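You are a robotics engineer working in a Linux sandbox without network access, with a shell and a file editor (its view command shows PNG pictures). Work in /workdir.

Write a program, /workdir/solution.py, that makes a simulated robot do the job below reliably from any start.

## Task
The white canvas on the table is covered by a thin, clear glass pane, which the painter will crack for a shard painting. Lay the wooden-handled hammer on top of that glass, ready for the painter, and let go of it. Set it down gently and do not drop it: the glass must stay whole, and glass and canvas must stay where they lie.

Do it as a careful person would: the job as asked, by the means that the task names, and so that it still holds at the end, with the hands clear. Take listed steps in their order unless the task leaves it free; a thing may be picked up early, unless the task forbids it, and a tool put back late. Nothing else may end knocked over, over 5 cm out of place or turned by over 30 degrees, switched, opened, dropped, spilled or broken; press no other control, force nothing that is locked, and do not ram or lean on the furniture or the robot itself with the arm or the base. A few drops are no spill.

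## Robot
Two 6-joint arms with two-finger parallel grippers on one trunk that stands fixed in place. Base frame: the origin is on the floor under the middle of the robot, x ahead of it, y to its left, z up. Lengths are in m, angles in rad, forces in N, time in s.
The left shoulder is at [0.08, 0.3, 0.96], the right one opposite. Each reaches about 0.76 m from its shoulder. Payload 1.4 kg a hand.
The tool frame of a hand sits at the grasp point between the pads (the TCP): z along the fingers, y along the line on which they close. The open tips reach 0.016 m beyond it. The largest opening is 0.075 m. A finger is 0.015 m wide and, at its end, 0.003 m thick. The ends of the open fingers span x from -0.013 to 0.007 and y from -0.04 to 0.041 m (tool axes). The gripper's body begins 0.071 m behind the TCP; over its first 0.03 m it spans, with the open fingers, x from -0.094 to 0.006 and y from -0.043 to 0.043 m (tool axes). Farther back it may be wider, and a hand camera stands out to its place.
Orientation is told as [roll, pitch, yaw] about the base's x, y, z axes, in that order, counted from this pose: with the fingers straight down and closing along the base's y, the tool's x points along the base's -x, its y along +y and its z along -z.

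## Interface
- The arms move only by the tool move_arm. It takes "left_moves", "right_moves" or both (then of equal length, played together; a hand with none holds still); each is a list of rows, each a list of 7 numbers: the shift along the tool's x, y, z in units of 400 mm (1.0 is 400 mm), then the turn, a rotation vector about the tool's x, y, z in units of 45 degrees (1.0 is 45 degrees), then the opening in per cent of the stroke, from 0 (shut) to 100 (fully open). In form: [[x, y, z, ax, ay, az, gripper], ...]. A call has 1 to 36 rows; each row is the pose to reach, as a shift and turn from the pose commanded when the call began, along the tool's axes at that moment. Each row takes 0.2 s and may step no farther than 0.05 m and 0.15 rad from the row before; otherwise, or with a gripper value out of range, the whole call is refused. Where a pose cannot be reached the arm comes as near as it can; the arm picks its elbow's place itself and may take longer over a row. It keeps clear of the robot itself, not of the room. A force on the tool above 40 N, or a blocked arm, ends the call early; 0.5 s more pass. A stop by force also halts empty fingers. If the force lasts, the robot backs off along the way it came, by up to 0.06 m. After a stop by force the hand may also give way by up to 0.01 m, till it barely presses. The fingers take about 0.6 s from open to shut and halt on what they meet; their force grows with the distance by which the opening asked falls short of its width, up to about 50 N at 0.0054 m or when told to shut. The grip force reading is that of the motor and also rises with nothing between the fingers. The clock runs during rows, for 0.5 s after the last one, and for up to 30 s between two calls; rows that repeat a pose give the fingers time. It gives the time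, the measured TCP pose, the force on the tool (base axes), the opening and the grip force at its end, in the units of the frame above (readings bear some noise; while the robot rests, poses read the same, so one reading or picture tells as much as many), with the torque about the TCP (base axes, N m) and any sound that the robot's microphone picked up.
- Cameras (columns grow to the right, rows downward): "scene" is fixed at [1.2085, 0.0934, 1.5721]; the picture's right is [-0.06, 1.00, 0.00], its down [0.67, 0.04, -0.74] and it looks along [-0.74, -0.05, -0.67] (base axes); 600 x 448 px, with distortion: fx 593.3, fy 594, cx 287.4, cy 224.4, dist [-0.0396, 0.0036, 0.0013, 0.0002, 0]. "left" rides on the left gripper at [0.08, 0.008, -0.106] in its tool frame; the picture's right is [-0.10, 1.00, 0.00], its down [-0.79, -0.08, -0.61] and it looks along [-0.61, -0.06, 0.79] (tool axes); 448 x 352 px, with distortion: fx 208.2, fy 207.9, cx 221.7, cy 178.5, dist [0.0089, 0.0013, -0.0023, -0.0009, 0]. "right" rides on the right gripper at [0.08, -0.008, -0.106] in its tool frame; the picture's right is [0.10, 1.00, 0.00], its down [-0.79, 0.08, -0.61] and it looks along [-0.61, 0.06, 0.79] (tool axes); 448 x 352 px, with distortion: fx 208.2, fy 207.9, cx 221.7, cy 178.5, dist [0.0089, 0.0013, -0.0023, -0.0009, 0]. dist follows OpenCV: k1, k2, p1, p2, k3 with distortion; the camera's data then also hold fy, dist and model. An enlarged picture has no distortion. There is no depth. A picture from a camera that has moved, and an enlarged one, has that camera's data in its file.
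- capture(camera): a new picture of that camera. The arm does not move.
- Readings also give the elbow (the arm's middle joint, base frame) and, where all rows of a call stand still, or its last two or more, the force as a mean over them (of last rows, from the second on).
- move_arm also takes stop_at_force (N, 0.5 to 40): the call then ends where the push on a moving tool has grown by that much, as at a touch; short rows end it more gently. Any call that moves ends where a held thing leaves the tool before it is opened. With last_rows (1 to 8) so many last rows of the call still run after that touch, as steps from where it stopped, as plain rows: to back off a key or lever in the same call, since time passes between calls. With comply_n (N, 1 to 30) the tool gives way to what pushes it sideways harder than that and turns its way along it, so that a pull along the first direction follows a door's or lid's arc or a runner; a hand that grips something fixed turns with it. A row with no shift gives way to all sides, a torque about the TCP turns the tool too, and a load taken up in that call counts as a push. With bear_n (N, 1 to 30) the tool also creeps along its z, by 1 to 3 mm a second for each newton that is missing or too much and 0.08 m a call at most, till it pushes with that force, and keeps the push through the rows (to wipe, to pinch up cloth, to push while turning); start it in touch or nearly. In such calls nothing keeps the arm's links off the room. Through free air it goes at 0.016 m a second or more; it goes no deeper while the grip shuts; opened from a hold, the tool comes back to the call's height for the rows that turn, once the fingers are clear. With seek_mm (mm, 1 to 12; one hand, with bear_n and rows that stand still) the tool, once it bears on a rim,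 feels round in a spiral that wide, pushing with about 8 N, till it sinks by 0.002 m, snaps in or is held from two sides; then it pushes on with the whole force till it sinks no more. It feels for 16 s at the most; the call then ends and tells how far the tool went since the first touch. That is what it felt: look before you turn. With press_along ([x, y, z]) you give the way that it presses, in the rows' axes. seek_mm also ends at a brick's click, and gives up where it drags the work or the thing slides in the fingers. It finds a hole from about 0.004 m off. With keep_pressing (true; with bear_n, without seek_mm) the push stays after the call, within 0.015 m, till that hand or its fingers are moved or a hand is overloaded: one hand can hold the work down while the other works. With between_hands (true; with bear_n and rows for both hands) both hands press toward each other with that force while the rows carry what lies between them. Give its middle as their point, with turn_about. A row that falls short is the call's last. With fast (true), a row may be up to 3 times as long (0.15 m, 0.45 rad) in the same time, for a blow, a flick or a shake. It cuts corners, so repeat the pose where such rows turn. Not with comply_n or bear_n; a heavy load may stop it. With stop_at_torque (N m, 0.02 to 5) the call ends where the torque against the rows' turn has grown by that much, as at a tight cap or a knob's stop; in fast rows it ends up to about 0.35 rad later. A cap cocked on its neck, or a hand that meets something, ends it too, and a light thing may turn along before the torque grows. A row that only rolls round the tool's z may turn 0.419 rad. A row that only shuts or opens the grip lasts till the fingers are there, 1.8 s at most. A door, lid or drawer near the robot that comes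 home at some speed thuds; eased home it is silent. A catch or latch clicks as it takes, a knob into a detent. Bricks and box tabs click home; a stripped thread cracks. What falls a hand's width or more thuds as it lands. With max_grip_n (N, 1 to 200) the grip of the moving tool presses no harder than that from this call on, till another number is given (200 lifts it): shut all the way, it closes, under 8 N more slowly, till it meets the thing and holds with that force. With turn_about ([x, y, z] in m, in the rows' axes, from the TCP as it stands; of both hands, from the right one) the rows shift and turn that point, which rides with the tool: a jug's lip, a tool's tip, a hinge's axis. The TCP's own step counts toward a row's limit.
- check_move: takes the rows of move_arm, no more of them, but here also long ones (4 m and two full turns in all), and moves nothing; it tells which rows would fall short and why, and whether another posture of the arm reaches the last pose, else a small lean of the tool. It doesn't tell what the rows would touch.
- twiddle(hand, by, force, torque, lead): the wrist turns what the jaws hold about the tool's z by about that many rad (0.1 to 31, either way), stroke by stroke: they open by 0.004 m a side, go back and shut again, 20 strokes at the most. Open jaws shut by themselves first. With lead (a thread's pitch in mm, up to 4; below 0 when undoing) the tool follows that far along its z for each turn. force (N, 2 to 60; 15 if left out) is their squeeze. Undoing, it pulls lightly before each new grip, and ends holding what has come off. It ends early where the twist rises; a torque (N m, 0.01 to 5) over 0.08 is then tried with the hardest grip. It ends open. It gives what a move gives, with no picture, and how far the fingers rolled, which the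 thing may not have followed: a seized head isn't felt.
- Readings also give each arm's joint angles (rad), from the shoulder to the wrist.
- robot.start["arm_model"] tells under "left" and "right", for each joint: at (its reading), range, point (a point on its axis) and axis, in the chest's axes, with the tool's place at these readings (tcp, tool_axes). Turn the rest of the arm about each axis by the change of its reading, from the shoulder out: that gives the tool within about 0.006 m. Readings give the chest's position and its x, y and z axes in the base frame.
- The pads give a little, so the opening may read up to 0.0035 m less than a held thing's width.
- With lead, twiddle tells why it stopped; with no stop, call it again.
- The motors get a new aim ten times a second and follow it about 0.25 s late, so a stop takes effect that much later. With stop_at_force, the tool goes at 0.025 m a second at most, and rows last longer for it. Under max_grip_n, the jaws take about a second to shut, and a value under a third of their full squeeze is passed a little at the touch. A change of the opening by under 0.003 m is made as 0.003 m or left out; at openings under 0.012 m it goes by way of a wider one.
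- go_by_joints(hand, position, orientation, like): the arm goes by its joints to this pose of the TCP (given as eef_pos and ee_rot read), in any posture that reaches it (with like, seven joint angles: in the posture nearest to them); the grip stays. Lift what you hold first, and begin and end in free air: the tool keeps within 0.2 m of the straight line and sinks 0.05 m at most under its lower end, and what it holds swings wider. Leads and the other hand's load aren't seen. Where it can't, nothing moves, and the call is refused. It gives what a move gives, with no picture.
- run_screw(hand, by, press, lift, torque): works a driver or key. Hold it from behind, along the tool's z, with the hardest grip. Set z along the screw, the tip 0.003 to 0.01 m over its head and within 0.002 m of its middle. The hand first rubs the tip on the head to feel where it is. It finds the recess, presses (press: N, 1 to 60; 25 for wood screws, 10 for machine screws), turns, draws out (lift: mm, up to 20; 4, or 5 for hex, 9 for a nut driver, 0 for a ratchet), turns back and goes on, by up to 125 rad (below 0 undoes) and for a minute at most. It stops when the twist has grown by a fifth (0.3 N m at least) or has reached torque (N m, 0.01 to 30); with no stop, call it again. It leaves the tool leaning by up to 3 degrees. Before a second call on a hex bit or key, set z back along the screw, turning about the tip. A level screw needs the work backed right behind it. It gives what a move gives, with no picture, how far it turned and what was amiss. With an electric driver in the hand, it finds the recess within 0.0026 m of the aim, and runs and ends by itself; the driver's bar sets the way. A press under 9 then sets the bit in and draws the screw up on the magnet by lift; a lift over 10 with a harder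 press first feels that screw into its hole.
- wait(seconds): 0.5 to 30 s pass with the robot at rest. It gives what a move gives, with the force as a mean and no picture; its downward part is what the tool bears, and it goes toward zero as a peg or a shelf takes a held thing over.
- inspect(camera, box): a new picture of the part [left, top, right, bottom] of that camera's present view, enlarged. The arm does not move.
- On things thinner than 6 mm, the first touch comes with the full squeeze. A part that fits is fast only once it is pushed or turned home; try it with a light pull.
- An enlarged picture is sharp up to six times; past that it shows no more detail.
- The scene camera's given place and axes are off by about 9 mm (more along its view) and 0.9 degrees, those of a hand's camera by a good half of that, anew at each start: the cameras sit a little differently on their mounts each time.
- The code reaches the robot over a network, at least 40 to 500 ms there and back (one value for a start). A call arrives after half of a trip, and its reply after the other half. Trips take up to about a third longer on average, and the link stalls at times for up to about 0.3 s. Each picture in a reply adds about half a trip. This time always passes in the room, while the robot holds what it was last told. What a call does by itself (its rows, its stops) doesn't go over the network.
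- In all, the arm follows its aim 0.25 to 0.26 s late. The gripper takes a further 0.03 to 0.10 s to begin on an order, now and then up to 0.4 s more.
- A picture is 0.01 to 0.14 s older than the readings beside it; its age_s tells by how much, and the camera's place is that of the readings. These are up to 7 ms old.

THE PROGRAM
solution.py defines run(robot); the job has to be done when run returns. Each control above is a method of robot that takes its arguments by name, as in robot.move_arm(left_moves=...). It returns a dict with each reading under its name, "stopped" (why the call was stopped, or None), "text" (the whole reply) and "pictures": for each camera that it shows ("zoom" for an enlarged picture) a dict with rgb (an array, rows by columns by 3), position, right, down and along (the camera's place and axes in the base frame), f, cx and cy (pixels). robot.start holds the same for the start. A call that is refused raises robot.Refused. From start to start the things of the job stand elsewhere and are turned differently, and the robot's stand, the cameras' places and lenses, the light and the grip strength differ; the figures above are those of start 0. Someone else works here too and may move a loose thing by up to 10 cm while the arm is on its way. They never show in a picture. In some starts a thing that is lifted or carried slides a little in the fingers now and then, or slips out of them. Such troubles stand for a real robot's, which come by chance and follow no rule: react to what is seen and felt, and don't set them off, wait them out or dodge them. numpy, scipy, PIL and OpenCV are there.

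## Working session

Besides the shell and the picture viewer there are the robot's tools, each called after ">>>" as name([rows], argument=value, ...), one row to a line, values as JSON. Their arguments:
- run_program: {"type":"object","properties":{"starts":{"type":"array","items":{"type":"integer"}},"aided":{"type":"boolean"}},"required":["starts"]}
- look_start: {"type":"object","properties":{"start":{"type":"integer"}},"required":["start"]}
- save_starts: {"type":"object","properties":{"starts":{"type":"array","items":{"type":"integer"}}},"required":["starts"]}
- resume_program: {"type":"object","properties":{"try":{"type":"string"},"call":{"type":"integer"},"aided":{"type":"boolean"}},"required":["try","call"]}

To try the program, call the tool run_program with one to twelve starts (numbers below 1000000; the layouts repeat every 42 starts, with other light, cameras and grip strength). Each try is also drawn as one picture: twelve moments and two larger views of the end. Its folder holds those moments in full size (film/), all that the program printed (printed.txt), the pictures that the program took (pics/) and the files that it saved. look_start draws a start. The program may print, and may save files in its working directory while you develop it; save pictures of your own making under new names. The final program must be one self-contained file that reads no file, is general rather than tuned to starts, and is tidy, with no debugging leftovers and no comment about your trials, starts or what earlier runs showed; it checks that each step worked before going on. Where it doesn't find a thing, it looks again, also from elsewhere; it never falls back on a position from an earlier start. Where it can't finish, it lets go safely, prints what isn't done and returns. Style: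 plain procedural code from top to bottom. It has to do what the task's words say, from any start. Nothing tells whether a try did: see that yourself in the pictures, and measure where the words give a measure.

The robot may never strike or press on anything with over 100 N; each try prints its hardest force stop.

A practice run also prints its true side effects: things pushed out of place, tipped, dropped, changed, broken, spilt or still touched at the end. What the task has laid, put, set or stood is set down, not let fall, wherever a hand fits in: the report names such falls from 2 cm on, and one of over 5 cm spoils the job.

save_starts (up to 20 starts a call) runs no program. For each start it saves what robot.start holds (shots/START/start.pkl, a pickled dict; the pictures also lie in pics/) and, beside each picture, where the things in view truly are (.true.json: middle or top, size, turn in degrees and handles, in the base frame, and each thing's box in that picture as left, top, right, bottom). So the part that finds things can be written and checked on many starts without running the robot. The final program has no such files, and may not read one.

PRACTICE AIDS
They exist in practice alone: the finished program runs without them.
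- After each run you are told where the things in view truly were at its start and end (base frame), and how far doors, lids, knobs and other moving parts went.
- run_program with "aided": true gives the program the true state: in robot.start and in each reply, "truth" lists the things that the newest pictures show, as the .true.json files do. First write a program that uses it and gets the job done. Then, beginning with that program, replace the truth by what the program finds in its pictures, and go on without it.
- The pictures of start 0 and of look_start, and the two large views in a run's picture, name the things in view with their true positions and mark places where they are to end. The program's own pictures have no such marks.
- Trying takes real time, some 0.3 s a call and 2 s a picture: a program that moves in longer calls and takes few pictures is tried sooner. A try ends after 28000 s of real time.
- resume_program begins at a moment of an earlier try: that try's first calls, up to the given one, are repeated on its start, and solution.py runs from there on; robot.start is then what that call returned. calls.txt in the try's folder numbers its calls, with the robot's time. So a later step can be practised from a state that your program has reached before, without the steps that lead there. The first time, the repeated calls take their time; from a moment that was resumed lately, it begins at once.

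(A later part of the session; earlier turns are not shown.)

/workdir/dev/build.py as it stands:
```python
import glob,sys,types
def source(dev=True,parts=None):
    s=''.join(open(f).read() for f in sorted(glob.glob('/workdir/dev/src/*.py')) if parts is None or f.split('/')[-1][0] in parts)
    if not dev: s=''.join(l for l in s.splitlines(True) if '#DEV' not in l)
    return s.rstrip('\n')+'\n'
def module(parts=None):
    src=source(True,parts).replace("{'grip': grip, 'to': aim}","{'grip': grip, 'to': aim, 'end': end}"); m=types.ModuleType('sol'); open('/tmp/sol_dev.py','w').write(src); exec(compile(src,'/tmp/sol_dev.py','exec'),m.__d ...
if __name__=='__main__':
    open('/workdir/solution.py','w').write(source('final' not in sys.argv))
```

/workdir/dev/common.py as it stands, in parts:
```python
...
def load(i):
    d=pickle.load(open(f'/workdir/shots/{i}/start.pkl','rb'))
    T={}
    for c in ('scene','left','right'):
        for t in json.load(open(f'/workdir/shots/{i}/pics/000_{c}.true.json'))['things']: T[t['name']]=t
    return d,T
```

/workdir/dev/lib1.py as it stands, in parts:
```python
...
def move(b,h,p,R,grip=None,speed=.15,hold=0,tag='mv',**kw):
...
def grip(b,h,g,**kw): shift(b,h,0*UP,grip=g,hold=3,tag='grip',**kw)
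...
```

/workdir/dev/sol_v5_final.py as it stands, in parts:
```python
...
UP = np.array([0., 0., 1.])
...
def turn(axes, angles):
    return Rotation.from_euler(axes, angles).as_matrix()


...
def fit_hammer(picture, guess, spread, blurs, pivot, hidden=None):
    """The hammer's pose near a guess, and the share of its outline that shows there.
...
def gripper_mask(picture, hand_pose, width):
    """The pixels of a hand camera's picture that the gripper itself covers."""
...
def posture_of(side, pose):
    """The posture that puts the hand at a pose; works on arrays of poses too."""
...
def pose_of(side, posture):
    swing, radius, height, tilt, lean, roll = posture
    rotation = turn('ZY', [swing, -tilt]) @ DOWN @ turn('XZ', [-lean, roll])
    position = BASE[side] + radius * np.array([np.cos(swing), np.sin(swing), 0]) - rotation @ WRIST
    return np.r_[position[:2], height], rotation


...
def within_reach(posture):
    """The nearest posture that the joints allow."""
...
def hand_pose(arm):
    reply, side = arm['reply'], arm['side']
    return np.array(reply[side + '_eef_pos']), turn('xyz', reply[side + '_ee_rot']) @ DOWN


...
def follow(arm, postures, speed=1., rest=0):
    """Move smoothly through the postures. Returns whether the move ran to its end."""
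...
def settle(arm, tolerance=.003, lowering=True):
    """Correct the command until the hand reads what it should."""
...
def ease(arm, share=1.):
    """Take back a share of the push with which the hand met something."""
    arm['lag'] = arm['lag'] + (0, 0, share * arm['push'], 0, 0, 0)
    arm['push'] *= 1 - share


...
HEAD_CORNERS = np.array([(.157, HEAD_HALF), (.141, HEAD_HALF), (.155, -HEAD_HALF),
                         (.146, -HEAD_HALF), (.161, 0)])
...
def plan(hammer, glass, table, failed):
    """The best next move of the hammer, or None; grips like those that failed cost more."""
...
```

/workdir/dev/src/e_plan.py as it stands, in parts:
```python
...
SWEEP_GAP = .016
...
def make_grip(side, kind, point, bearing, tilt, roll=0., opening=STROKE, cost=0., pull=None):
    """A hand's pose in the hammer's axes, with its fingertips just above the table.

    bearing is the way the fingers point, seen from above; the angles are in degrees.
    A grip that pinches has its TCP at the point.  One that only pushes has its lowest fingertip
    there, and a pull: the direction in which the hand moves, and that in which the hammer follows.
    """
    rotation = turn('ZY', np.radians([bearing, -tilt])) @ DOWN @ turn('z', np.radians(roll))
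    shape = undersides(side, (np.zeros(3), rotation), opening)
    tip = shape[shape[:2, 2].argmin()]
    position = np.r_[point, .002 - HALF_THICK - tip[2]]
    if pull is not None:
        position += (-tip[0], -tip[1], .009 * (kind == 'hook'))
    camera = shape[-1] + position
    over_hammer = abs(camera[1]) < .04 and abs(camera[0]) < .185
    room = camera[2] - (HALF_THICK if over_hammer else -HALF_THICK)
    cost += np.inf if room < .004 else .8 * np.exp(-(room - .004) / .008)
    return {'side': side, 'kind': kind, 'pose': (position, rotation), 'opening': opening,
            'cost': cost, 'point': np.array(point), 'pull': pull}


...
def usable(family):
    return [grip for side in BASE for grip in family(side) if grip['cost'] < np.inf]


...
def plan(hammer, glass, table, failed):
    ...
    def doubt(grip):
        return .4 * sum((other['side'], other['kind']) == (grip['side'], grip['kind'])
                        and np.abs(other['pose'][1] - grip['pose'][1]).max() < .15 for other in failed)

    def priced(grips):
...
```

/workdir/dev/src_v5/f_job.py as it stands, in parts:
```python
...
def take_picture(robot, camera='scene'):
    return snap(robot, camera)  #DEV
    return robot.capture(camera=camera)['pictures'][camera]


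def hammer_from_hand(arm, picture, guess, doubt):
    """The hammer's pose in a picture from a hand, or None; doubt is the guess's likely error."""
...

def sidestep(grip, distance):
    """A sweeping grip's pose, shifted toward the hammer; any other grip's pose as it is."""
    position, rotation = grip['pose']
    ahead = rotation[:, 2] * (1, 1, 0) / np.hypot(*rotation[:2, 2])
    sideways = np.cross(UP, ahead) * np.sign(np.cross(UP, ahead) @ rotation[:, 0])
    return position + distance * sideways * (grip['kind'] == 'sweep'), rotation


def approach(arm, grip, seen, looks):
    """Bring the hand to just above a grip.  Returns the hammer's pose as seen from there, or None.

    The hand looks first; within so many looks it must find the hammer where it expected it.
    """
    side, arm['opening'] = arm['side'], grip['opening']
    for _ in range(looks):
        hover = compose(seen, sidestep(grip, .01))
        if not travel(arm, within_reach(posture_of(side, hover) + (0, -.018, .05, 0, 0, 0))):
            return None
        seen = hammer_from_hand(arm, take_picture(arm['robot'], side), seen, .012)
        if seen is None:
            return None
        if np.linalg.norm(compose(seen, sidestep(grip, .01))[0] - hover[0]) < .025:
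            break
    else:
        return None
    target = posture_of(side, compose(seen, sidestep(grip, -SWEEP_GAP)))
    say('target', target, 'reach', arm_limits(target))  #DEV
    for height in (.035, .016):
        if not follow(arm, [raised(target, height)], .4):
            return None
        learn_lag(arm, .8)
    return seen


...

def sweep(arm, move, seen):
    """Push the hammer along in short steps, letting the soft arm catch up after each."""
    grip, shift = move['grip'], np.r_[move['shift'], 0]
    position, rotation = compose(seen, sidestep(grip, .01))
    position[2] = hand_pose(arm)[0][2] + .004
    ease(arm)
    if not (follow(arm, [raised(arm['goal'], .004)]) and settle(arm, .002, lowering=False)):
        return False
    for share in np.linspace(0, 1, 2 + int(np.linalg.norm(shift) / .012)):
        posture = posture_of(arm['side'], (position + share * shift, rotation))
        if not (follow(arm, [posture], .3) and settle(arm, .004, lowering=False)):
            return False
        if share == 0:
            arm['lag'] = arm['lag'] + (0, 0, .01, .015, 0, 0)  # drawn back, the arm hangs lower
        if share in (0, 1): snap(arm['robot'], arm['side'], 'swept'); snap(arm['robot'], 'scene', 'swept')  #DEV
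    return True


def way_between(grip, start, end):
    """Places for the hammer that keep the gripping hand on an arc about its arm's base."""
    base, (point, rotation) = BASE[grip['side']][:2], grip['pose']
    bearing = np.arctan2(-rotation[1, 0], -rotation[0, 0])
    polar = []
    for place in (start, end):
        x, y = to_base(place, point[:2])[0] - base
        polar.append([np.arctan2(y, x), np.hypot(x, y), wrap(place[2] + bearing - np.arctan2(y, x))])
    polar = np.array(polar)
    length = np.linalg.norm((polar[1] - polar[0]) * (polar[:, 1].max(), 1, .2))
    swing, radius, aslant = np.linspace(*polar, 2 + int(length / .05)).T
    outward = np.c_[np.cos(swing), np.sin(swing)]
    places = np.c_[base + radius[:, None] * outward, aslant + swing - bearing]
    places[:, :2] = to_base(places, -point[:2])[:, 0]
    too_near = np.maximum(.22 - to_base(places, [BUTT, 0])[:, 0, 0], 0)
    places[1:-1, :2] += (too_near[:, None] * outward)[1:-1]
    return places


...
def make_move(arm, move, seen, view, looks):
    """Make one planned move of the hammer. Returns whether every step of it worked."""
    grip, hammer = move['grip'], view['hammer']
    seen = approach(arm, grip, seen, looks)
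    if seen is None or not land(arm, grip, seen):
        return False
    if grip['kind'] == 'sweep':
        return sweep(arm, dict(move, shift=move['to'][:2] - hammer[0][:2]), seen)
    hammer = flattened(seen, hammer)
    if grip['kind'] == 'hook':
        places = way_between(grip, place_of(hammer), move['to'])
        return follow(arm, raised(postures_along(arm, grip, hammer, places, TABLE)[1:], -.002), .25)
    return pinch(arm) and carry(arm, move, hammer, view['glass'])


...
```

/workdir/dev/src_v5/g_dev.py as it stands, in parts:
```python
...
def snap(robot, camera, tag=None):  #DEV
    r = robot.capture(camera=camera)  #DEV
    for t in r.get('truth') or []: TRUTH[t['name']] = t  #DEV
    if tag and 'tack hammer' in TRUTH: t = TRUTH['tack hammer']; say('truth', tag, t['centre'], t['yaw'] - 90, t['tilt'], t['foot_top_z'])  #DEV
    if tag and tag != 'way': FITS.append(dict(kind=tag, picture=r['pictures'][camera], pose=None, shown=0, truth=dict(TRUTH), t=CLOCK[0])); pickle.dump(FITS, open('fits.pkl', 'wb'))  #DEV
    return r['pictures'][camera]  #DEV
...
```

View /workdir/runs/029_start130/film.png

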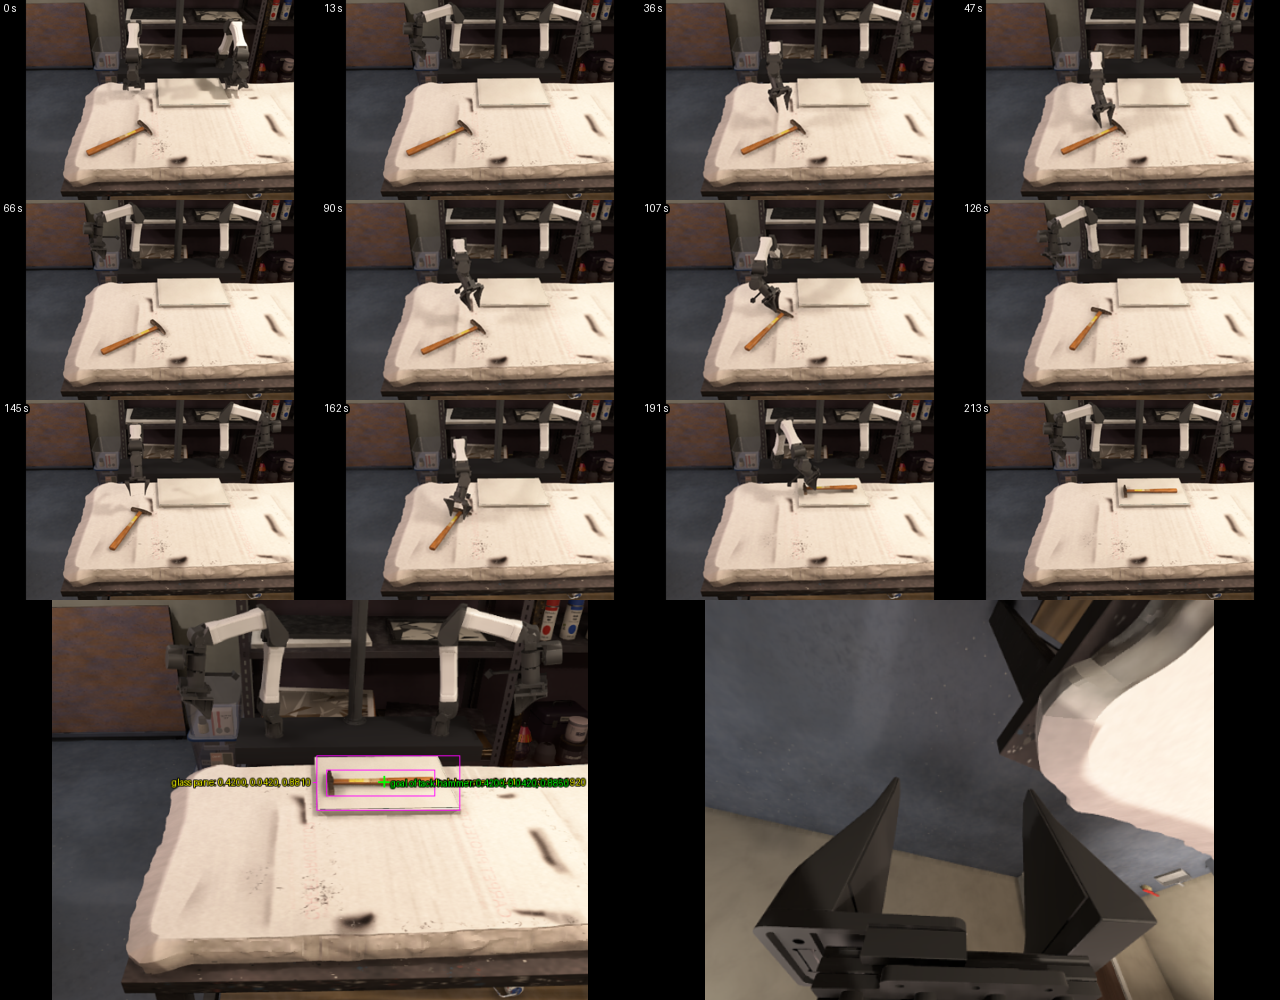

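```bash
cd /workdir && cat > dev/sweepstat.py <<'E'
"""tip in hammer axes during logged sweeps"""
import sys,pickle,glob,re; sys.path.insert(0,'/workdir/dev')
import build,cv2,numpy as np
S=build.module('abcde'); np.set_printoptions(precision=3,suppress=True,linewidth=200)
for d in sys.argv[1:]:
    F=pickle.load(open(f'/workdir/runs/{d}/fits.pkl','rb')); L=[l for l in open(f'/workdir/runs/{d}/log.txt') if 'PLAN' in l]
    n=0
    for i,e in enumerate(F):
        if e['kind']=='touch' and i+4<len(F) and F[i+1]['kind']=='swept' and F[i+3]['kind']=='swept' and n<4:
            n+=1; plan=[l for l in L if float(l.split()[0])<e['t']][-1].split('PLAN ')[1].split('->')[0]
            t=int(re.search(r' t(\d+)',plan)[1]); w={75:.06,69:.05}.get(t,.075)
            h=F[i-1]; p=h['picture']; pose=h['pose']; hand=h['hand']; C=np.c_[p['right'],p['down'],p['along']]; rel=(C.T@(hand[0]-p['position']),C.T@hand[1])
            out=[]; tr=[]
            for k in (i,i+1,i+3):
                p=F[k]['picture']; C=np.c_[p['right'],p['down'],p['along']]; hand=(p['position']+C@rel[0],C@rel[1])
                T=F[k]['truth']['tack hammer']; true=(np.array(T['centre']),S.turn('z',np.radians(T['yaw']-90)))
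                if tr: pose=(pose[0]+true[0]-tr[-1][0],true[1]@tr[-1][1].T@pose[1])
                tr.append(true)
                pose,sh=S.fit_hammer(p,pose,np.array([.008,.008,.006,.03,.03,.04]),[5,3,2,1.2],hand[0],S.gripper_mask(p,hand,w))
                tips=np.array([[.007,s*w/2,.016] for s in (-1,1)])@hand[1].T+hand[0]; tip=pose[1].T@(tips[tips[:,2].argmin()]-pose[0])
                a=(pose[1].T@hand[1][:,2])[:2]; a/=np.linalg.norm(a); s=np.array([-a[1],a[0]]); s*=np.sign(s@(pose[1].T@hand[1][:,0])[:2])
                if k==i: corner=S.HEAD_CORNERS[(S.HEAD_CORNERS@s).argmin()]; a0,s0=true[1][:2,:2]@a,true[1][:2,:2]@s
                out.append('%3.0f,%3.0f,%3.0f(%.1f)'%(1e3*(tip[:2]-corner)@a,1e3*(tip[:2]-corner)@s,1e3*tip[2],sh))
            P=[(T[0][:2]+T[1][:2,:2]@corner) for T in tr]; mv=P[2]-P[0]
            print(d[:3],d[9:],plan[2:],'|',' '.join(out),'| moved %.0f mm at %.0f deg'%(1e3*np.linalg.norm(mv),np.degrees(np.arctan2(mv@s0,mv@a0))))
E
for d in runs/02[678]_*; do grep -q "sweep" $d/log.txt && echo -n "$(basename $d) "; done > /tmp/l; cat /tmp/l; echo; python3 dev/sweepstat.py $(cat /tmp/l)
```

```text
026_start22 026_start34 026_start40 026_start7 026_start9 027_start44 027_start49 027_start64 027_start76 027_start82 028_start44 028_start49 028_start86 
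026 22 sweep(0.138,-0.028 b132 t62 sl-46) |  36,-14, -7(0.9)  29,  4, -7(0.9)  19,  2,  2(0.8) | moved 125 mm at 113 deg
026 34 sweep(0.158,-0.035 b102 t62 sl-46) |  28,-17, -8(0.7)  29,  5, -7(0.9)  11,  8, -2(0.7) | moved 50 mm at 106 deg
026 34 sweep(0.138,-0.032 b84 t55 sl39) |  26,-14, -8(0.9)  18,  3,  7(0.8)  12,  5, -0(0.8) | moved 33 mm at 97 deg
026 34 sweep(0.160,-0.029 b96 t62 sl-46) |  34,-16, -7(0.8)  38,  6, -7(0.8)  18,  8, -6(0.7) | moved 45 mm at 104 deg
026 34 sweep(0.139,-0.025 b84 t55 sl39) |  32,-15, -8(0.8)  23,  8,  2(0.8)  18,  7,  3(0.8) | moved 46 mm at 106 deg
026 40 sweep(0.137,0.046 b-114 t69 sl61) |  26,-17, -8(0.9)  23,  5, -8(0.9)  -8, 16, -2(0.8) | moved 112 mm at 103 deg
026 40 sweep(0.143,0.029 b-84 t62 sl-46) | -25,-13, -7(0.6) -28, 10, -7(0.7) -62, 20, -5(0.7) | moved 101 mm at 108 deg
026 40 sweep(0.157,0.039 b-84 t69 sl-61) |  36,-11, -6(0.7)  32,  7,  2(0.8)   2,  4,  1(0.9) | moved 124 mm at 106 deg
026 40 sweep(0.155,0.029 b-96 t62 sl46) |  36,-15, -6(0.9)  36, -1, -5(0.9)  -1, 14, -4(0.7) | moved 120 mm at 102 deg
026 7 sweep(0.129,-0.046 b144 t69 sl-61) |  34,-19,  4(0.9)  31,  4,  6(0.9) -18, 92, 10(0.8) | moved 2 mm at 161 deg
026 7 sweep(0.129,-0.046 b144 t69 sl-61) |  36,-17, -7(0.9)  29, -6, -8(0.9)   8, -2, -7(0.9) | moved 98 mm at 106 deg
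026 7 sweep(0.146,-0.039 b96 t69 sl-61) |  38,-18, -7(0.8)  29, -4, -6(0.9)  16, -5, -5(0.9) | moved 40 mm at 97 deg
026 9 sweep(0.141,-0.039 b108 t69 sl-61) |  19,  1,-12(0.9)  20,  8, -9(1.0) -11, 25, -4(0.7) | moved 112 mm at 101 deg
027 44 sweep(0.150,0.062 b180 t75 sl71) |   2,-24,-11(0.8)  -2, -4, -3(0.9) -63, 73,  2(0.9) | moved 44 mm at 89 deg
027 44 sweep(0.136,0.062 b180 t75 sl71) |  29,-18,  2(0.8)  32, -5, -2(1.0)   9,  2, 11(0.9) | moved 60 mm at 103 deg
027 64 sweep(0.144,-0.026 b126 t62 sl-43) |  37,-16,-11(0.8)  40,  1,-13(0.8)  18,  9,  1(0.8) | moved 112 mm at 117 deg
027 76 sweep(0.163,-0.030 b96 t62 sl-43) |  31,-18,-10(0.8)  31, -1,-11(0.7) -15, 31, -2(0.6) | moved 93 mm at 101 deg
027 82 sweep(0.134,0.042 b-108 t75 sl71) |  34,-17,  6(0.9)  29,  3,  4(1.0) -24, 94, 19(0.7) | moved 37 mm at 104 deg
027 82 sweep(0.139,0.039 b-102 t69 sl61) |  34,-18,  0(0.9)  28, -0, -0(1.0)  -4, -1,  8(0.9) | moved 126 mm at 102 deg
027 82 sweep(0.161,-0.014 b-90 t75 sl-71) |  26,-17, -4(0.6)  23, -0, -5(0.7)  10, -2,  8(0.7) | moved 130 mm at 111 deg
028 44 sweep(0.134,-0.055 b150 t75 sl-71) |  16,-15, -3(0.9)   8, -9, -4(0.9) -17, 34,  9(0.9) | moved 28 mm at 92 deg
028 44 sweep(0.141,-0.057 b138 t75 sl-71) |  14,-17, -4(0.9)   5, -7, -6(0.9) -17, 24, 14(0.9) | moved 23 mm at 87 deg
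028 44 sweep(0.144,0.068 b156 t75 sl71) |  16,-16,-21(0.8)  29, -5,-20(0.7)  21, 15,-12(0.8) | moved 0 mm at 0 deg
028 44 sweep(0.140,-0.055 b144 t69 sl-61) |  14,-15,-11(0.8)   8, -1,-11(0.9) -10, 29,-10(0.8) | moved 20 mm at 81 deg
028 49 sweep(0.141,-0.054 b138 t69 sl-61) |  21,-18, -5(0.9)  17,  2, -5(0.9) -31, 51, -2(0.9) | moved 67 mm at 107 deg
028 49 sweep(0.145,-0.046 b102 t69 sl-61) |  25,-19, -3(0.9)  21,  4, -3(0.9)  -2,  7,  4(0.8) | moved 70 mm at 101 deg
028 86 sweep(0.132,-0.059 b168 t75 sl-71) |  28,-15,  2(0.9)  22, -1,  0(1.0)  11, 22, 14(1.0) | moved 15 mm at 93 deg
028 86 sweep(0.151,0.065 b156 t75 sl71) |  19,-21, -4(0.6)  32,  2,  5(0.6)   6, 50, 17(0.9) | moved 0 mm at 0 deg
028 86 sweep(0.140,-0.059 b156 t75 sl-71) |  22,-16,  2(0.9)  16, -2, -0(1.0)   7, 20, 13(0.9) | moved 12 mm at 96 deg
028 86 sweep(0.151,0.066 b150 t75 sl71) |   8,-15,-17(0.8)  22,  9, -1(0.7)  12, 11,-13(0.7) | moved 14 mm at 128 deg
```

```bash
cd /workdir && python3 - <<'E'
p='dev/src/f_job.py'
s=open(p).read()
a=s.index("def sweep(arm, move, seen):"); b=s.index("def way_between(")
s=s[:a]+'''def sweep(arm, grip, shift, seen):
    """Push the hammer along in short strides, keeping the fingertip low and behind its corner."""
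    side, sideways = arm['side'], seen[1] @ grip['sideways']
    count = int(np.ceil(np.linalg.norm(shift) / .014))
    strides = [0 * sideways, (SWEEP_GAP + .005) * sideways] + [np.r_[shift, 0] / count] * count
    ease(arm)
    for index, stride in enumerate(strides):
        seen = hammer_from_hand(arm, take_picture(arm['robot'], side), seen, .011) or seen
        position, rotation = hand_pose(arm)
        error = seen[0] + seen[1] @ np.r_[grip['point'], -.006] - position - rotation @ grip['tip']
        say('sweep error', np.round(1e3 * np.array([error @ np.cross(sideways, UP) * np.sign(np.cross(sideways, UP) @ rotation[:, 2]), error @ sideways, error[2]])))  #DEV
        error = np.clip(error - (error @ sideways) * sideways, -.01, .01)
        goal, rotation = pose_of(side, arm['goal'])
        goal += stride + (.7 if index else 1.) * error
        goal[2] = max(goal[2], position[2] - .014)
        posture = within_reach(posture_of(side, (goal, rotation)))
        if not (follow(arm, [posture], .3) and settle(arm, .004, lowering=False)):
            return False
        seen = seen[0] + (index > 1) * stride, seen[1]
    snap(arm['robot'], 'scene', 'swept')  #DEV
    return True


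'''+s[b:]
a=s.index("def sidestep(grip, distance):"); b=s.index("def approach(")
s=s[:a]+'''def sidestep(grip, distance):
    """A sweeping grip's pose, shifted toward the hammer; any other grip's pose as it is."""
    return grip['pose'][0] + distance * grip['sideways'], grip['pose'][1]


'''+s[b:]
s=s.replace("return sweep(arm, dict(move, shift=move['to'][:2] - hammer[0][:2]), seen)","return sweep(arm, grip, move['to'][:2] - hammer[0][:2], seen)")
open(p,'w').write(s)
p='dev/src/e_plan.py'
s=open(p).read()
s=s.replace("""    return {'side': side, 'kind': kind, 'pose': (position, rotation), 'opening': opening,
            'cost': cost, 'point': np.array(point), 'pull': pull}
""","""    sideways = turn('z', np.radians(bearing))[:, 1] * np.sign(roll) * (kind == 'sweep')
    return {'side': side, 'kind': kind, 'pose': (position, rotation), 'opening': opening,
            'cost': cost, 'point': np.array(point), 'pull': pull, 'tip': tip @ rotation,
            'sideways': sideways}
""")
s=s.replace("""        return .4 * sum((other['side'], other['kind']) == (grip['side'], grip['kind'])
                        and np.abs(other['pose'][1] - grip['pose'][1]).max() < .15 for other in failed)
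""","""        alike = [other for other in failed if np.abs(other['pose'][1] - grip['pose'][1]).max() < .2
                 and (other['side'], other['kind']) == (grip['side'], grip['kind'])]
        return .4 * len(alike) ** 2
""")
open(p,'w').write(s)
E
python3 - <<'E'
import sys; sys.path.insert(0,'/workdir/dev')
import build,numpy as np
S=build.module('abcde')
for g in S.usable(S.sweeping_grips)[::97][:12]:
    position,rotation=g['pose']
    ahead = rotation[:, 2] * (1, 1, 0) / np.hypot(*rotation[:2, 2])
    sw = np.cross(S.UP, ahead) * np.sign(np.cross(S.UP, ahead) @ rotation[:, 0])
    print(np.round(sw-g['sideways'],3), np.round(position+rotation@g['tip'],4), g['point'].round(4))
E
python3 dev/build.py; cat dev/sum.py
```

```text
[0. 0. 0.] [ 0.185   0.062  -0.0085] [0.185 0.062]
[-0.  0.  0.] [ 0.1777 -0.0455 -0.0085] [ 0.1777 -0.0455]
[0. 0. 0.] [ 0.1615 -0.042  -0.0085] [ 0.1615 -0.042 ]
[ 0. -0.  0.] [ 0.1512  0.0894 -0.0085] [0.1512 0.0894]
[ 0. -0.  0.] [ 0.1465  0.0802 -0.0085] [0.1465 0.0802]
[0. 0. 0.] [ 0.1466  0.0714 -0.0085] [0.1466 0.0714]
[-0. -0.  0.] [ 0.126  -0.0555 -0.0085] [ 0.126  -0.0555]
[0. 0. 0.] [ 0.141  -0.062  -0.0085] [ 0.141 -0.062]
[0. 0. 0.] [ 0.121   0.0555 -0.0085] [0.121  0.0555]
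[-0. -0.  0.] [ 0.1297  0.0538 -0.0085] [0.1297 0.0538]
[-0.  0.  0.] [ 0.141  -0.0862 -0.0085] [ 0.141  -0.0862]
[ 0. -0.  0.] [ 0.1521 -0.0757 -0.0085] [ 0.1521 -0.0757]
"""python3 dev/sum.py NNN [starts]: one line per move"""
import sys,glob,re,numpy as np
run=sys.argv[1]; only=sys.argv[2:]
for d in sorted(glob.glob(f'/workdir/runs/{run}_start*'),key=lambda d:int(d.split('start')[-1])):
    s=d.split('start')[-1]
    if only and s not in only: continue
    print('==',s,f'(L{int(s)%42})',end=''); way=[]; last=None
    for l in open(d+'/log.txt'):
        w=l.split()
        if len(w)<2 or w[1]=='.': continue
        l=re.sub(r' +',' ',l.strip()); rest=l.split(' ',1)[1]
        if w[1]=='PLAN': print('\n',w[0],rest[5:],end=' |'); way=[]
        elif w[1]=='touch': print(' t%s'%('None' if w[2]=='None' else '%+d'%round(1000*(float(w[2])-float(w[4])))),end='')
        elif w[1]=='width': print(' w'+w[2],end='')
        elif w[1]=='FAILED': print(' FAILED',end='')
        elif w[1]=='!!': print(' !!'+('reach' if 'out of reach' in l else rest[2:70]),end='')
        elif w[1]=='margins': print(' margins',w[2],w[3],end='')
        elif w[1]=='set':
            print(' down%s'%('None' if w[3]=='None' else '%+d'%round(1000*(float(w[3])-float(w[5])))),end='')
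            if way: print(' low',' '.join(way),end='')
        elif w[1]=='truth':
            v=[float(x) for x in re.findall(r'-?\d+\.?\d*',l.split(w[2],1)[1])]
            if w[2]=='way': way.append('%d'%round(1000*(v[5]-.858)))
            elif w[2] in('swept','touch') and v[:4]!=last: print(f' @({v[0]:.3f},{v[1]:.3f},{v[3]:.0f})',end=''); last=v[:4]
            elif w[2]=='down' and v[:4]!=last: print(f' tilt{v[4]:.0f}',end=''); last=v[:4]
        elif w[1]=='fit' and float(w[4])<(.7 if w[2]=='hand' else .6): print(f' [{w[2]}{w[3]} {w[4]}]',end='')
        elif w[1]=='glass' and 'None' in l: print(' [no glass]',end='')
    print()
```

>>> run_program(starts=[44,86,2,49,82,130], aided=true)

```text
start 44: the program ran to its end; ended at 378 s after 179 calls; force stops 0; side effects: none; picture: runs/030_start44/film.png
truly, at the start (base frame, m): tack hammer middle [0.9, -0.065, 0.87], turned -65.0 degrees; glass pane middle [0.538, 0.28, 0.881], turned 90.0 degrees; white canvas middle [0.538, 0.28, 0.87], turned 90.0 degrees
truly, at the end (base frame, m): tack hammer middle [0.86, -0.078, 0.869], turned -37.0 degrees; glass pane middle [0.538, 0.28, 0.881], turned 90.0 degrees
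Not done: the hammer did not get onto the glass.

start 86: the program ran to its end; ended at 540 s after 214 calls; force stops 0; side effects: none; picture: runs/030_start86/film.png
truly, at the start (base frame, m): tack hammer middle [0.9, -0.065, 0.87], turned -65.0 degrees; glass pane middle [0.538, 0.28, 0.881], turned 90.0 degrees; white canvas middle [0.538, 0.28, 0.87], turned 90.0 degrees
truly, at the end (base frame, m): tack hammer middle [0.876, 0.042, 0.87], turned -104.0 degrees; glass pane middle [0.538, 0.28, 0.881], turned 90.0 degrees
Not done: the hammer did not get onto the glass.

start 2: the program ran to its end; ended at 302 s after 133 calls; force stops 0; side effects: none; picture: runs/030_start2/film.png
truly, at the start (base frame, m): tack hammer middle [0.9, -0.065, 0.87], turned -65.0 degrees; glass pane middle [0.538, 0.28, 0.881], turned 90.0 degrees; white canvas middle [0.538, 0.28, 0.87], turned 90.0 degrees
truly, at the end (base frame, m): tack hammer middle [0.884, -0.098, 0.87], turned -48.0 degrees; glass pane middle [0.538, 0.28, 0.881], turned 90.0 degrees
Not done: the hammer did not get onto the glass.

start 49: the program ran to its end; ended at 1242 s after 528 calls; force stops 0; side effects: none; picture: runs/030_start49/film.png
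truly, at the start (base frame, m): tack hammer middle [0.902, -0.153, 0.87], turned -46.0 degrees; glass pane middle [0.47, 0.003, 0.881], turned 90.0 degrees; white canvas middle [0.47, 0.003, 0.87], turned 90.0 degrees
truly, at the end (base frame, m): tack hammer middle [0.859, -0.257, 0.869], turned -17.0 degrees; glass pane middle [0.47, 0.003, 0.881], turned 90.0 degrees
Not done: the hammer did not get onto the glass.

start 82: the program ran to its end; ended at 632 s after 341 calls; force stops 0; side effects: none; picture: runs/030_start82/film.png
truly, at the start (base frame, m): tack hammer middle [0.825, -0.04, 0.87], turned -167.0 degrees; glass pane middle [0.42, 0.365, 0.881], turned 90.0 degrees; white canvas middle [0.42, 0.365, 0.87], turned 90.0 degrees
truly, at the end (base frame, m): tack hammer middle [0.438, 0.337, 0.892], turned -149.0 degrees; glass pane middle [0.42, 0.365, 0.881], turned 90.0 degrees; white canvas middle [0.42, 0.365, 0.87], turned 90.0 degrees
The hammer lies on the glass.

start 130: the program ran to its end; ended at 161 s after 113 calls; force stops 0; side effects: none; picture: runs/030_start130/film.png
truly, at the start (base frame, m): tack hammer middle [0.839, -0.361, 0.87], turned -146.0 degrees; glass pane middle [0.42, 0.042, 0.881], turned 90.0 degrees; white canvas middle [0.42, 0.042, 0.87], turned 90.0 degrees
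truly, at the end (base frame, m): tack hammer middle [0.439, 0.034, 0.892], turned 1.0 degrees; glass pane middle [0.42, 0.042, 0.881], turned 90.0 degrees
The hammer lies on the glass.
```

```bash
cd /workdir && python3 - <<'E'
p='dev/sum.py'
s=open(p).read()
s=s.replace("        elif w[1]=='width'","        elif w[1]=='sweep': v=re.findall(r'-?\\d+',l.split('error')[1]); print(f' {v[0]}/{v[2]}',end='')\n        elif w[1]=='width'")
open(p,'w').write(s)
E
python3 dev/sum.py 030 | cut -c1-260
```

```text
== 2 (L2)
 40.6 r:sweep(0.139,-0.060 b162 t75 sl-71)->T(0.90,-0.08,-155) c34.9 | t+6 @(0.900,-0.065,-155) -5/-2 1/-0 3/1 1/1 4/0 @(0.896,-0.076,-150)
 115.4 r:sweep(0.141,-0.057 b138 t75 sl-71)->T(0.89,-0.10,-146) c28.7 | t+7 @(0.891,-0.080,-147) 1/-5 3/3 10/-7 11/-9 9/-9 @(0.889,-0.090,-142)
 196.4 None |
 224.9 None |
 255.5 None |
 286.2 None |
== 44 (L2)
 28.1 r:sweep(0.134,-0.055 b150 t75 sl-71)->T(0.86,-0.12,-155) c17.5 | t-3 @(0.900,-0.065,-155) 8/1 7/-4 3/-0 3/-1 6/-0 9/-1 8/-0 @(0.886,-0.093,-141)
 102.2 r:sweep(0.151,0.066 b144 t75 sl71)->T(0.87,-0.06,-141) c24.5 | [hand#16 0.6] tNone @(0.885,-0.096,-139) 7/16 [hand#19 0.66] 28/-17 [hand#20 0.523] 24/-12 [hand#21 0.45] 15/-14 [hand#22 0.513] -9/-5 [hand#23 0.495] -4/1 @(0.880,-0.076,-136)
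 187.3 r:sweep(0.138,-0.051 b126 t75 sl-71)->T(0.87,-0.10,-139) c19.8 | t+0 @(0.884,-0.065,-137) 3/1 8/-2 1/4 -7/7 [hand#34 0.619] 27/-7 @(0.862,-0.078,-128)
 258.9 None |
 294.1 None |
 331.0 None |
 360.8 None |
== 49 (L7)
 27.3 r:sweep(0.141,-0.054 b138 t69 sl-61)->T(0.87,-0.27,-139) c20.0 | FAILED
 64.4 r:sweep(0.141,-0.054 b138 t69 sl-61)->T(0.87,-0.27,-138) c20.2 | t+5 @(0.902,-0.153,-136) -9/-2 1/-0 2/0 3/1 4/0 6/0 8/-0 8/-1 8/-2 10/-1 11/-2 14/-2 @(0.870,-0.197,-113)
 149.6 r:sweep(0.144,-0.048 b96 t75 sl-71)->T(0.84,-0.26,-114) c19.6 | t+6 @(0.869,-0.197,-113) -3/-4 2/-4 7/-4 8/-3 6/-4 7/-4 10/-4 11/-4 @(0.832,-0.235,-101)
 222.2 r:sweep(0.155,-0.039 b84 t69 sl61)->T(0.84,-0.21,-100) c20.8 | [hand#39 0.508] FAILED
 264.8 r:sweep(0.157,-0.048 b84 t75 sl71)->T(0.84,-0.21,-100) c21.7 | [hand#43 0.515] tNone @(0.825,-0.251,-98) [hand#45 0.664] 25/15 [hand#46 0.47] 16/8 [hand#47 0.643] -24/-2 [hand#48 0.661] 4/5 9/3 [hand#50 0.505] 4/-3 @(0.878,-0.231,-115)
 338.6 r:sweep(0.145,-0.055 b96 t75 sl-71)->T(0.87,-0.26,-116) c28.8 | t+6 -4/-4 2/-5 12/-4 6/-4 7/-4 6/-4 @(0.858,-0.247,-110)
 409.8 r:sweep(0.153,-0.053 b84 t69 sl61)->T(0.88,-0.16,-108) c35.7 | [hand#67 0.54] [hand#68 0.475] FAILED
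 463.7 r:sweep(0.155,-0.039 b84 t69 sl61)->T(0.88,-0.18,-108) c37.5 | [hand#72 0.55] [hand#73 0.48] FAILED
 526.7 r:sweep(0.154,-0.046 b84 t69 sl61)->T(0.88,-0.20,-108) c33.2 | [hand#77 0.555] [hand#78 0.468] FAILED
 588.0 r:sweep(0.157,-0.041 b84 t75 sl71)->T(0.88,-0.18,-108) c34.6 | [hand#82 0.541] [hand#83 0.492] FAILED
 652.7 r:sweep(0.162,-0.042 b72 t75 sl71)->T(0.89,-0.22,-108) c44.9 | [hand#87 0.579] [hand#88 0.441] FAILED
 724.4 r:sweep(0.155,-0.039 b84 t69 sl61)->T(0.88,-0.20,-108) c38.3 | [hand#92 0.554] [hand#93 0.504] FAILED
 795.5 r:sweep(0.162,-0.042 b72 t75 sl71)->T(0.89,-0.23,-108) c47.7 | [hand#97 0.564] [hand#98 0.425] FAILED
 869.5 r:sweep(0.162,-0.042 b72 t75 sl71)->T(0.89,-0.23,-108) c86.2 | [hand#102 0.565] [hand#103 0.449] FAILED
 933.4 r:sweep(0.162,-0.042 b72 t75 sl71)->T(0.89,-0.23,-108) c49.8 | [hand#107 0.586] [hand#108 0.438] FAILED
 1007.3 r:sweep(0.162,-0.042 b72 t75 sl71)->T(0.89,-0.23,-108) c91.0 | [hand#112 0.579] [hand#113 0.425] FAILED
 1083.4 r:sweep(0.162,-0.042 b72 t75 sl71)->T(0.89,-0.23,-108) c94.6 | [hand#117 0.568] [hand#118 0.438] FAILED
 1138.5 None |
 1168.3 None |
 1198.2 None |
 1227.3 None |
== 82 (L40)
 25.9 l:sweep(0.134,0.042 b-108 t75 sl71)->T(0.78,0.06,101) c10.3 | t+14 @(0.825,-0.040,-257) -5/-11 2/-9 4/-7 6/-8 10/-10 10/-10 9/-11 7/-10 7/-9 6/-9 5/-9 7/-7 @(0.782,0.054,83)
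 118.2 l:sweep(0.161,-0.007 b-90 t75 sl-71)->T(0.70,-0.05,81) c10.3 | t+2 @(0.777,0.065,82) [hand#23 0.608] -2/1 [hand#24 0.621] -1/0 4/2 4/2 4/1 [hand#28 0.692] 3/-3 [hand#29 0.692] 5/-5 [hand#30 0.698] 5/-5 7/-3 [hand#32 0.686] 7/-2 8/-1 [hand#34 0.65] 7/0 @
 223.2 l:sweep(0.140,0.030 b-84 t62 sl-43)->T(0.68,-0.18,82) c7.9 | t+1 @(0.745,-0.051,84) 7/-3 9/-5 [hand#43 0.671] -0/-7 [hand#44 0.647] 4/-7 [hand#45 0.686] 9/-9 [hand#46 0.676] 14/-13 [hand#47 0.693] 10/-12 23/-15 27/-13 29/-13 35/-2 30/-8 @(0.759,-0.154,-
 356.4 l:sweep(0.139,0.048 b-96 t75 sl71)->T(0.73,-0.08,95) c7.9 | t+13 @(0.759,-0.155,-264) 2/-9 3/-8 -3/-7 3/-7 6/-8 7/-8 5/-7 5/-7 @(0.718,-0.093,83)
 461.3 l:drag(0.151,0.052 b-90 t50 sl-0)->T(0.63,-0.06,115) c5.7 | t+8 @(0.714,-0.087,82) w0.019 down-5
 542.1 l:carry(0.115,0.000 b180 t38 sl0)->G(0.43,0.34,120) c2.2 | [hand#77 0.599] t+8 @(0.630,-0.053,-245) w0.022 down-10 tilt0 margins 0.031 0.024
== 86 (L2)
 51.5 r:sweep(0.150,0.064 b168 t75 sl71)->T(0.83,0.04,-155) c79.1 | t-5 @(0.900,-0.065,-155) [hand#5 0.58] -7/10 [hand#6 0.66] 1/8 7/-1 5/-0 10/-1 9/-2 9/-3 8/-3 7/-0 7/-1 8/-2 7/-1 @(0.900,-0.003,-173)
 172.1 r:sweep(0.134,0.061 b-174 t75 sl71)->T(0.88,0.05,-173) c82.7 | t+5 @(0.899,-0.003,-173) -7/-0 -3/-2 4/0 6/0 8/0 8/-1 4/-1 @(0.894,0.020,-182)
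 259.7 None |
 292.3 None |
 325.9 r:sweep(0.129,0.055 b-150 t75 sl71)->T(0.87,0.03,176) c78.1 | t+7 @(0.892,0.020,-183) 12/-3 13/-0 7/-1 23/-3 27/-16 26/-7 @(0.878,0.043,-193)
 424.3 None |
 456.1 None |
 489.9 None |
 522.4 None |
== 130 (L4)
 27.9 r:drag(0.151,0.042 b-100 t50 sl0)->T(0.71,-0.39,138) c4.7 | t-8 @(0.839,-0.361,-236) w0.02 down-4
 89.8 r:carry(0.100,0.000 b180 t43 sl0)->G(0.44,0.04,-90) c1.7 | t-6 @(0.701,-0.402,-231) w0.022 down-4 tilt2 margins 0.035 0.035
```

```bash
cd /workdir && cat > /tmp/sw2.py <<'E'
import sys,pickle; sys.path.insert(0,'/workdir/dev')
import build,cv2,numpy as np
S=build.module('abcde'); np.set_printoptions(precision=1,suppress=True,linewidth=200)
d=sys.argv[1]; n=int(sys.argv[2]); w=float(sys.argv[3]); F=pickle.load(open(f'/workdir/runs/{d}/fits.pkl','rb'))
i=[k for k,e in enumerate(F) if e['kind']=='touch'][n]; k=i+1
while F[k]['kind']=='hand':
    e=F[k]; hand=e['hand']; pose=e['pose']; T=e['truth']['tack hammer']; true=(np.array(T['centre']),S.turn('z',np.radians(T['yaw']-90)))
    tips=np.array([[.007,s*w/2,.016] for s in (-1,1)])@hand[1].T+hand[0]; tip=tips[tips[:,2].argmin()]
    if k==i+1:
        a=hand[1][:,2]*(1,1,0); a/=np.linalg.norm(a); s=np.cross(S.UP,a); s*=np.sign(s@hand[1][:,0]); A=np.array([a,s,S.UP])
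        corner=np.r_[S.HEAD_CORNERS[(S.HEAD_CORNERS@(pose[1].T@s)[:2]).argmin()],0]; tip0=tip; c0=pose[0]+pose[1]@corner; t0=true[0]+true[1]@corner
    print(k,'tip',1e3*A@(tip-tip0),'seen corner',1e3*A@(pose[0]+pose[1]@corner-c0),'true corner',1e3*A@(true[0]+true[1]@corner-t0),'rel',1e3*A@(tip-pose[0]-pose[1]@corner),'yaw',T['yaw']-90,T['tilt'],round(e['shown'],2))
    k+=1
E
python3 /tmp/sw2.py 030_start49 0 .05; python3 /tmp/sw2.py 030_start49 1 .06;  python3 /tmp/sw2.py 030_start82 0 .06
```

```text
9 tip [0. 0. 0.] seen corner [0. 0. 0.] true corner [0. 0. 0.] rel [ 23.6 -17.9  -1.3] yaw -136.0 0 0.84
10 tip [-10.6   0.6   0.5] seen corner [-1.3  0.1  1.7] true corner [0. 0. 0.] rel [ 14.2 -17.4  -2.5] yaw -136.0 0 0.86
11 tip [-12.5  25.3   0.4] seen corner [-2.2  9.5  2.3] true corner [0. 0. 0.] rel [13.3 -2.1 -3.2] yaw -136.0 0 0.88
12 tip [-14.1  32.    1.5] seen corner [-2.1  6.3  3.7] true corner [0. 0. 0.] rel [11.5  7.8 -3.5] yaw -136.0 0 0.91
13 tip [-19.5  47.8   1.3] seen corner [-6.6 18.7  3.1] true corner [-5.  12.6  0. ] rel [10.7 11.3 -3.2] yaw -133.0 0 0.91
14 tip [-23.8  54.7   1.4] seen corner [-8.8 24.5  3. ] true corner [-7.7 19.6  0. ] rel [ 8.6 12.4 -2.9] yaw -131.0 0 0.91
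15 tip [-25.6  66.5   1.2] seen corner [-9.1 34.4  2.5] true corner [-8. 32.  0.] rel [ 7.  14.3 -2.6] yaw -128.0 0 0.87
16 tip [-25.9  79.2   1.3] seen corner [-9.4 44.7  1.9] true corner [-7.9 44.1  0. ] rel [ 7.1 16.6 -1.9] yaw -125.0 0 0.86
17 tip [-26.7  89.6   1.2] seen corner [-10.2  54.3   1.1] true corner [-7.5 56.1  0. ] rel [ 7.1 17.5 -1.2] yaw -122.0 0 0.81
18 tip [-27.4 100.8   1.3] seen corner [-8.6 62.1  1.5] true corner [-7.3 65.5  0. ] rel [ 4.8 20.8 -1.6] yaw -120.0 0 0.85
19 tip [-27.6 111.9   1.3] seen corner [-7.4 71.3  0.9] true corner [-6.  74.9  0. ] rel [ 3.3 22.7 -0.9] yaw -118.0 0 0.83
20 tip [-27.2 124.9   0.7] seen corner [-4.7 80.1  0.3] true corner [-3.6 85.2  0. ] rel [ 1.1 27.  -0.9] yaw -116.0 0 0.83
27 tip [0. 0. 0.] seen corner [0. 0. 0.] true corner [0. 0. 0.] rel [ 24.5 -17.7   1.4] yaw -113.0 0 0.8
28 tip [-3.   0.2  0.3] seen corner [ 1.5 -0.8  0.8] true corner [0. 0. 0.] rel [ 20.  -16.7   0.9] yaw -113.0 0 0.82
29 tip [-4.7 17.2 -0.3] seen corner [ 5.4  4.8 -0.4] true corner [0. 0. 0.] rel [14.4 -5.3  1.5] yaw -113.0 0 0.82
30 tip [-3.3 32.6 -0.7] seen corner [7.  4.4 0.2] true corner [0. 0. 0.] rel [14.2 10.4  0.6] yaw -113.0 0 0.9
31 tip [-5.6 46.6 -0.6] seen corner [ 3.4 15.9 -0.8] true corner [-0.9 13.8  0. ] rel [15.5 13.   1.6] yaw -110.0 0 0.88
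32 tip [-6.3 52.2 -0. ] seen corner [ 3.1 22.7 -0.4] true corner [-0.  19.6  0. ] rel [15.1 11.8  1.8] yaw -109.0 0 0.89
33 tip [-9.  69.2 -0.6] seen corner [ 4.2 38.3 -1.2] true corner [ 0.9 37.6  0. ] rel [11.3 13.1  2. ] yaw -106.0 0 0.89
34 tip [-8.2 80.9 -0.7] seen corner [ 5.5 49.6 -1.3] true corner [ 1.8 49.3  0. ] rel [10.8 13.6  2. ] yaw -104.0 0 0.86
5 tip [0. 0. 0.] seen corner [0. 0. 0.] true corner [0. 0. 0.] rel [ 33.4 -16.    8.6] yaw -257.0 0 0.84
6 tip [-7.3  0.4 -1.1] seen corner [-0.3 -0.9  1. ] true corner [0. 0. 0.] rel [ 26.3 -14.6   6.5] yaw -257.0 0 0.89
7 tip [-8.7 17.6 -3.7] seen corner [-0.5  3.9  0.8] true corner [0. 0. 0.] rel [25.2 -2.3  4.2] yaw -257.0 0 0.92
8 tip [-9.4 31.6 -3.1] seen corner [ 1.4 13.8 -0.5] true corner [-1.6 10.   0. ] rel [22.6  1.8  6. ] yaw -259.0 0 0.95
9 tip [-11.2  43.9  -2.8] seen corner [ 2.9 24.  -2.2] true corner [-2.1 22.5  0. ] rel [19.3  3.9  8.1] yaw -262.0 0 0.97
10 tip [-11.6  55.9  -3.6] seen corner [ 3.4 35.8 -3.1] true corner [-1.3 35.7  0. ] rel [18.3  4.2  8.2] yaw -265.0 0 0.95
11 tip [-8.9 69.7 -2.8] seen corner [ 4.9 49.7 -3.4] true corner [-0.4 48.5  0. ] rel [19.5  4.   9.2] yaw -268.0 0 0.95
12 tip [-9.1 76.4 -3.1] seen corner [ 2.7 58.2 -2.1] true corner [-1.6 54.6  0. ] rel [21.6  2.2  7.7] yaw -269.0 0 0.97
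13 tip [-9.5 88.8 -3.5] seen corner [ 2.4 70.7 -1.8] true corner [-2.3 66.7  0. ] rel [21.5  2.1  6.9] yaw 88.0 0 0.96
14 tip [-11.1 101.7  -3.3] seen corner [ 0.1 84.5 -1.1] true corner [-3.6 80.6  0. ] rel [22.2  1.2  6.5] yaw 86.0 0 0.98
15 tip [-13.3 112.1  -2.8] seen corner [-2.5 96.3 -0.2] true corner [-5.  90.4  0. ] rel [22.6 -0.2  6. ] yaw 85.0 0 0.95
16 tip [-16.8 125.   -3.8] seen corner [ -4.2 110.7   0.6] true corner [ -5.8 104.2   0. ] rel [20.7 -1.6  4.2] yaw 84.0 0 0.95
```

```bash
cd /workdir && python3 dev/show.py 030_start49:9,12,20,36,39,43,45,47,67,68 030_start44:16,18,19,21,34
```

```text
(no output)
```

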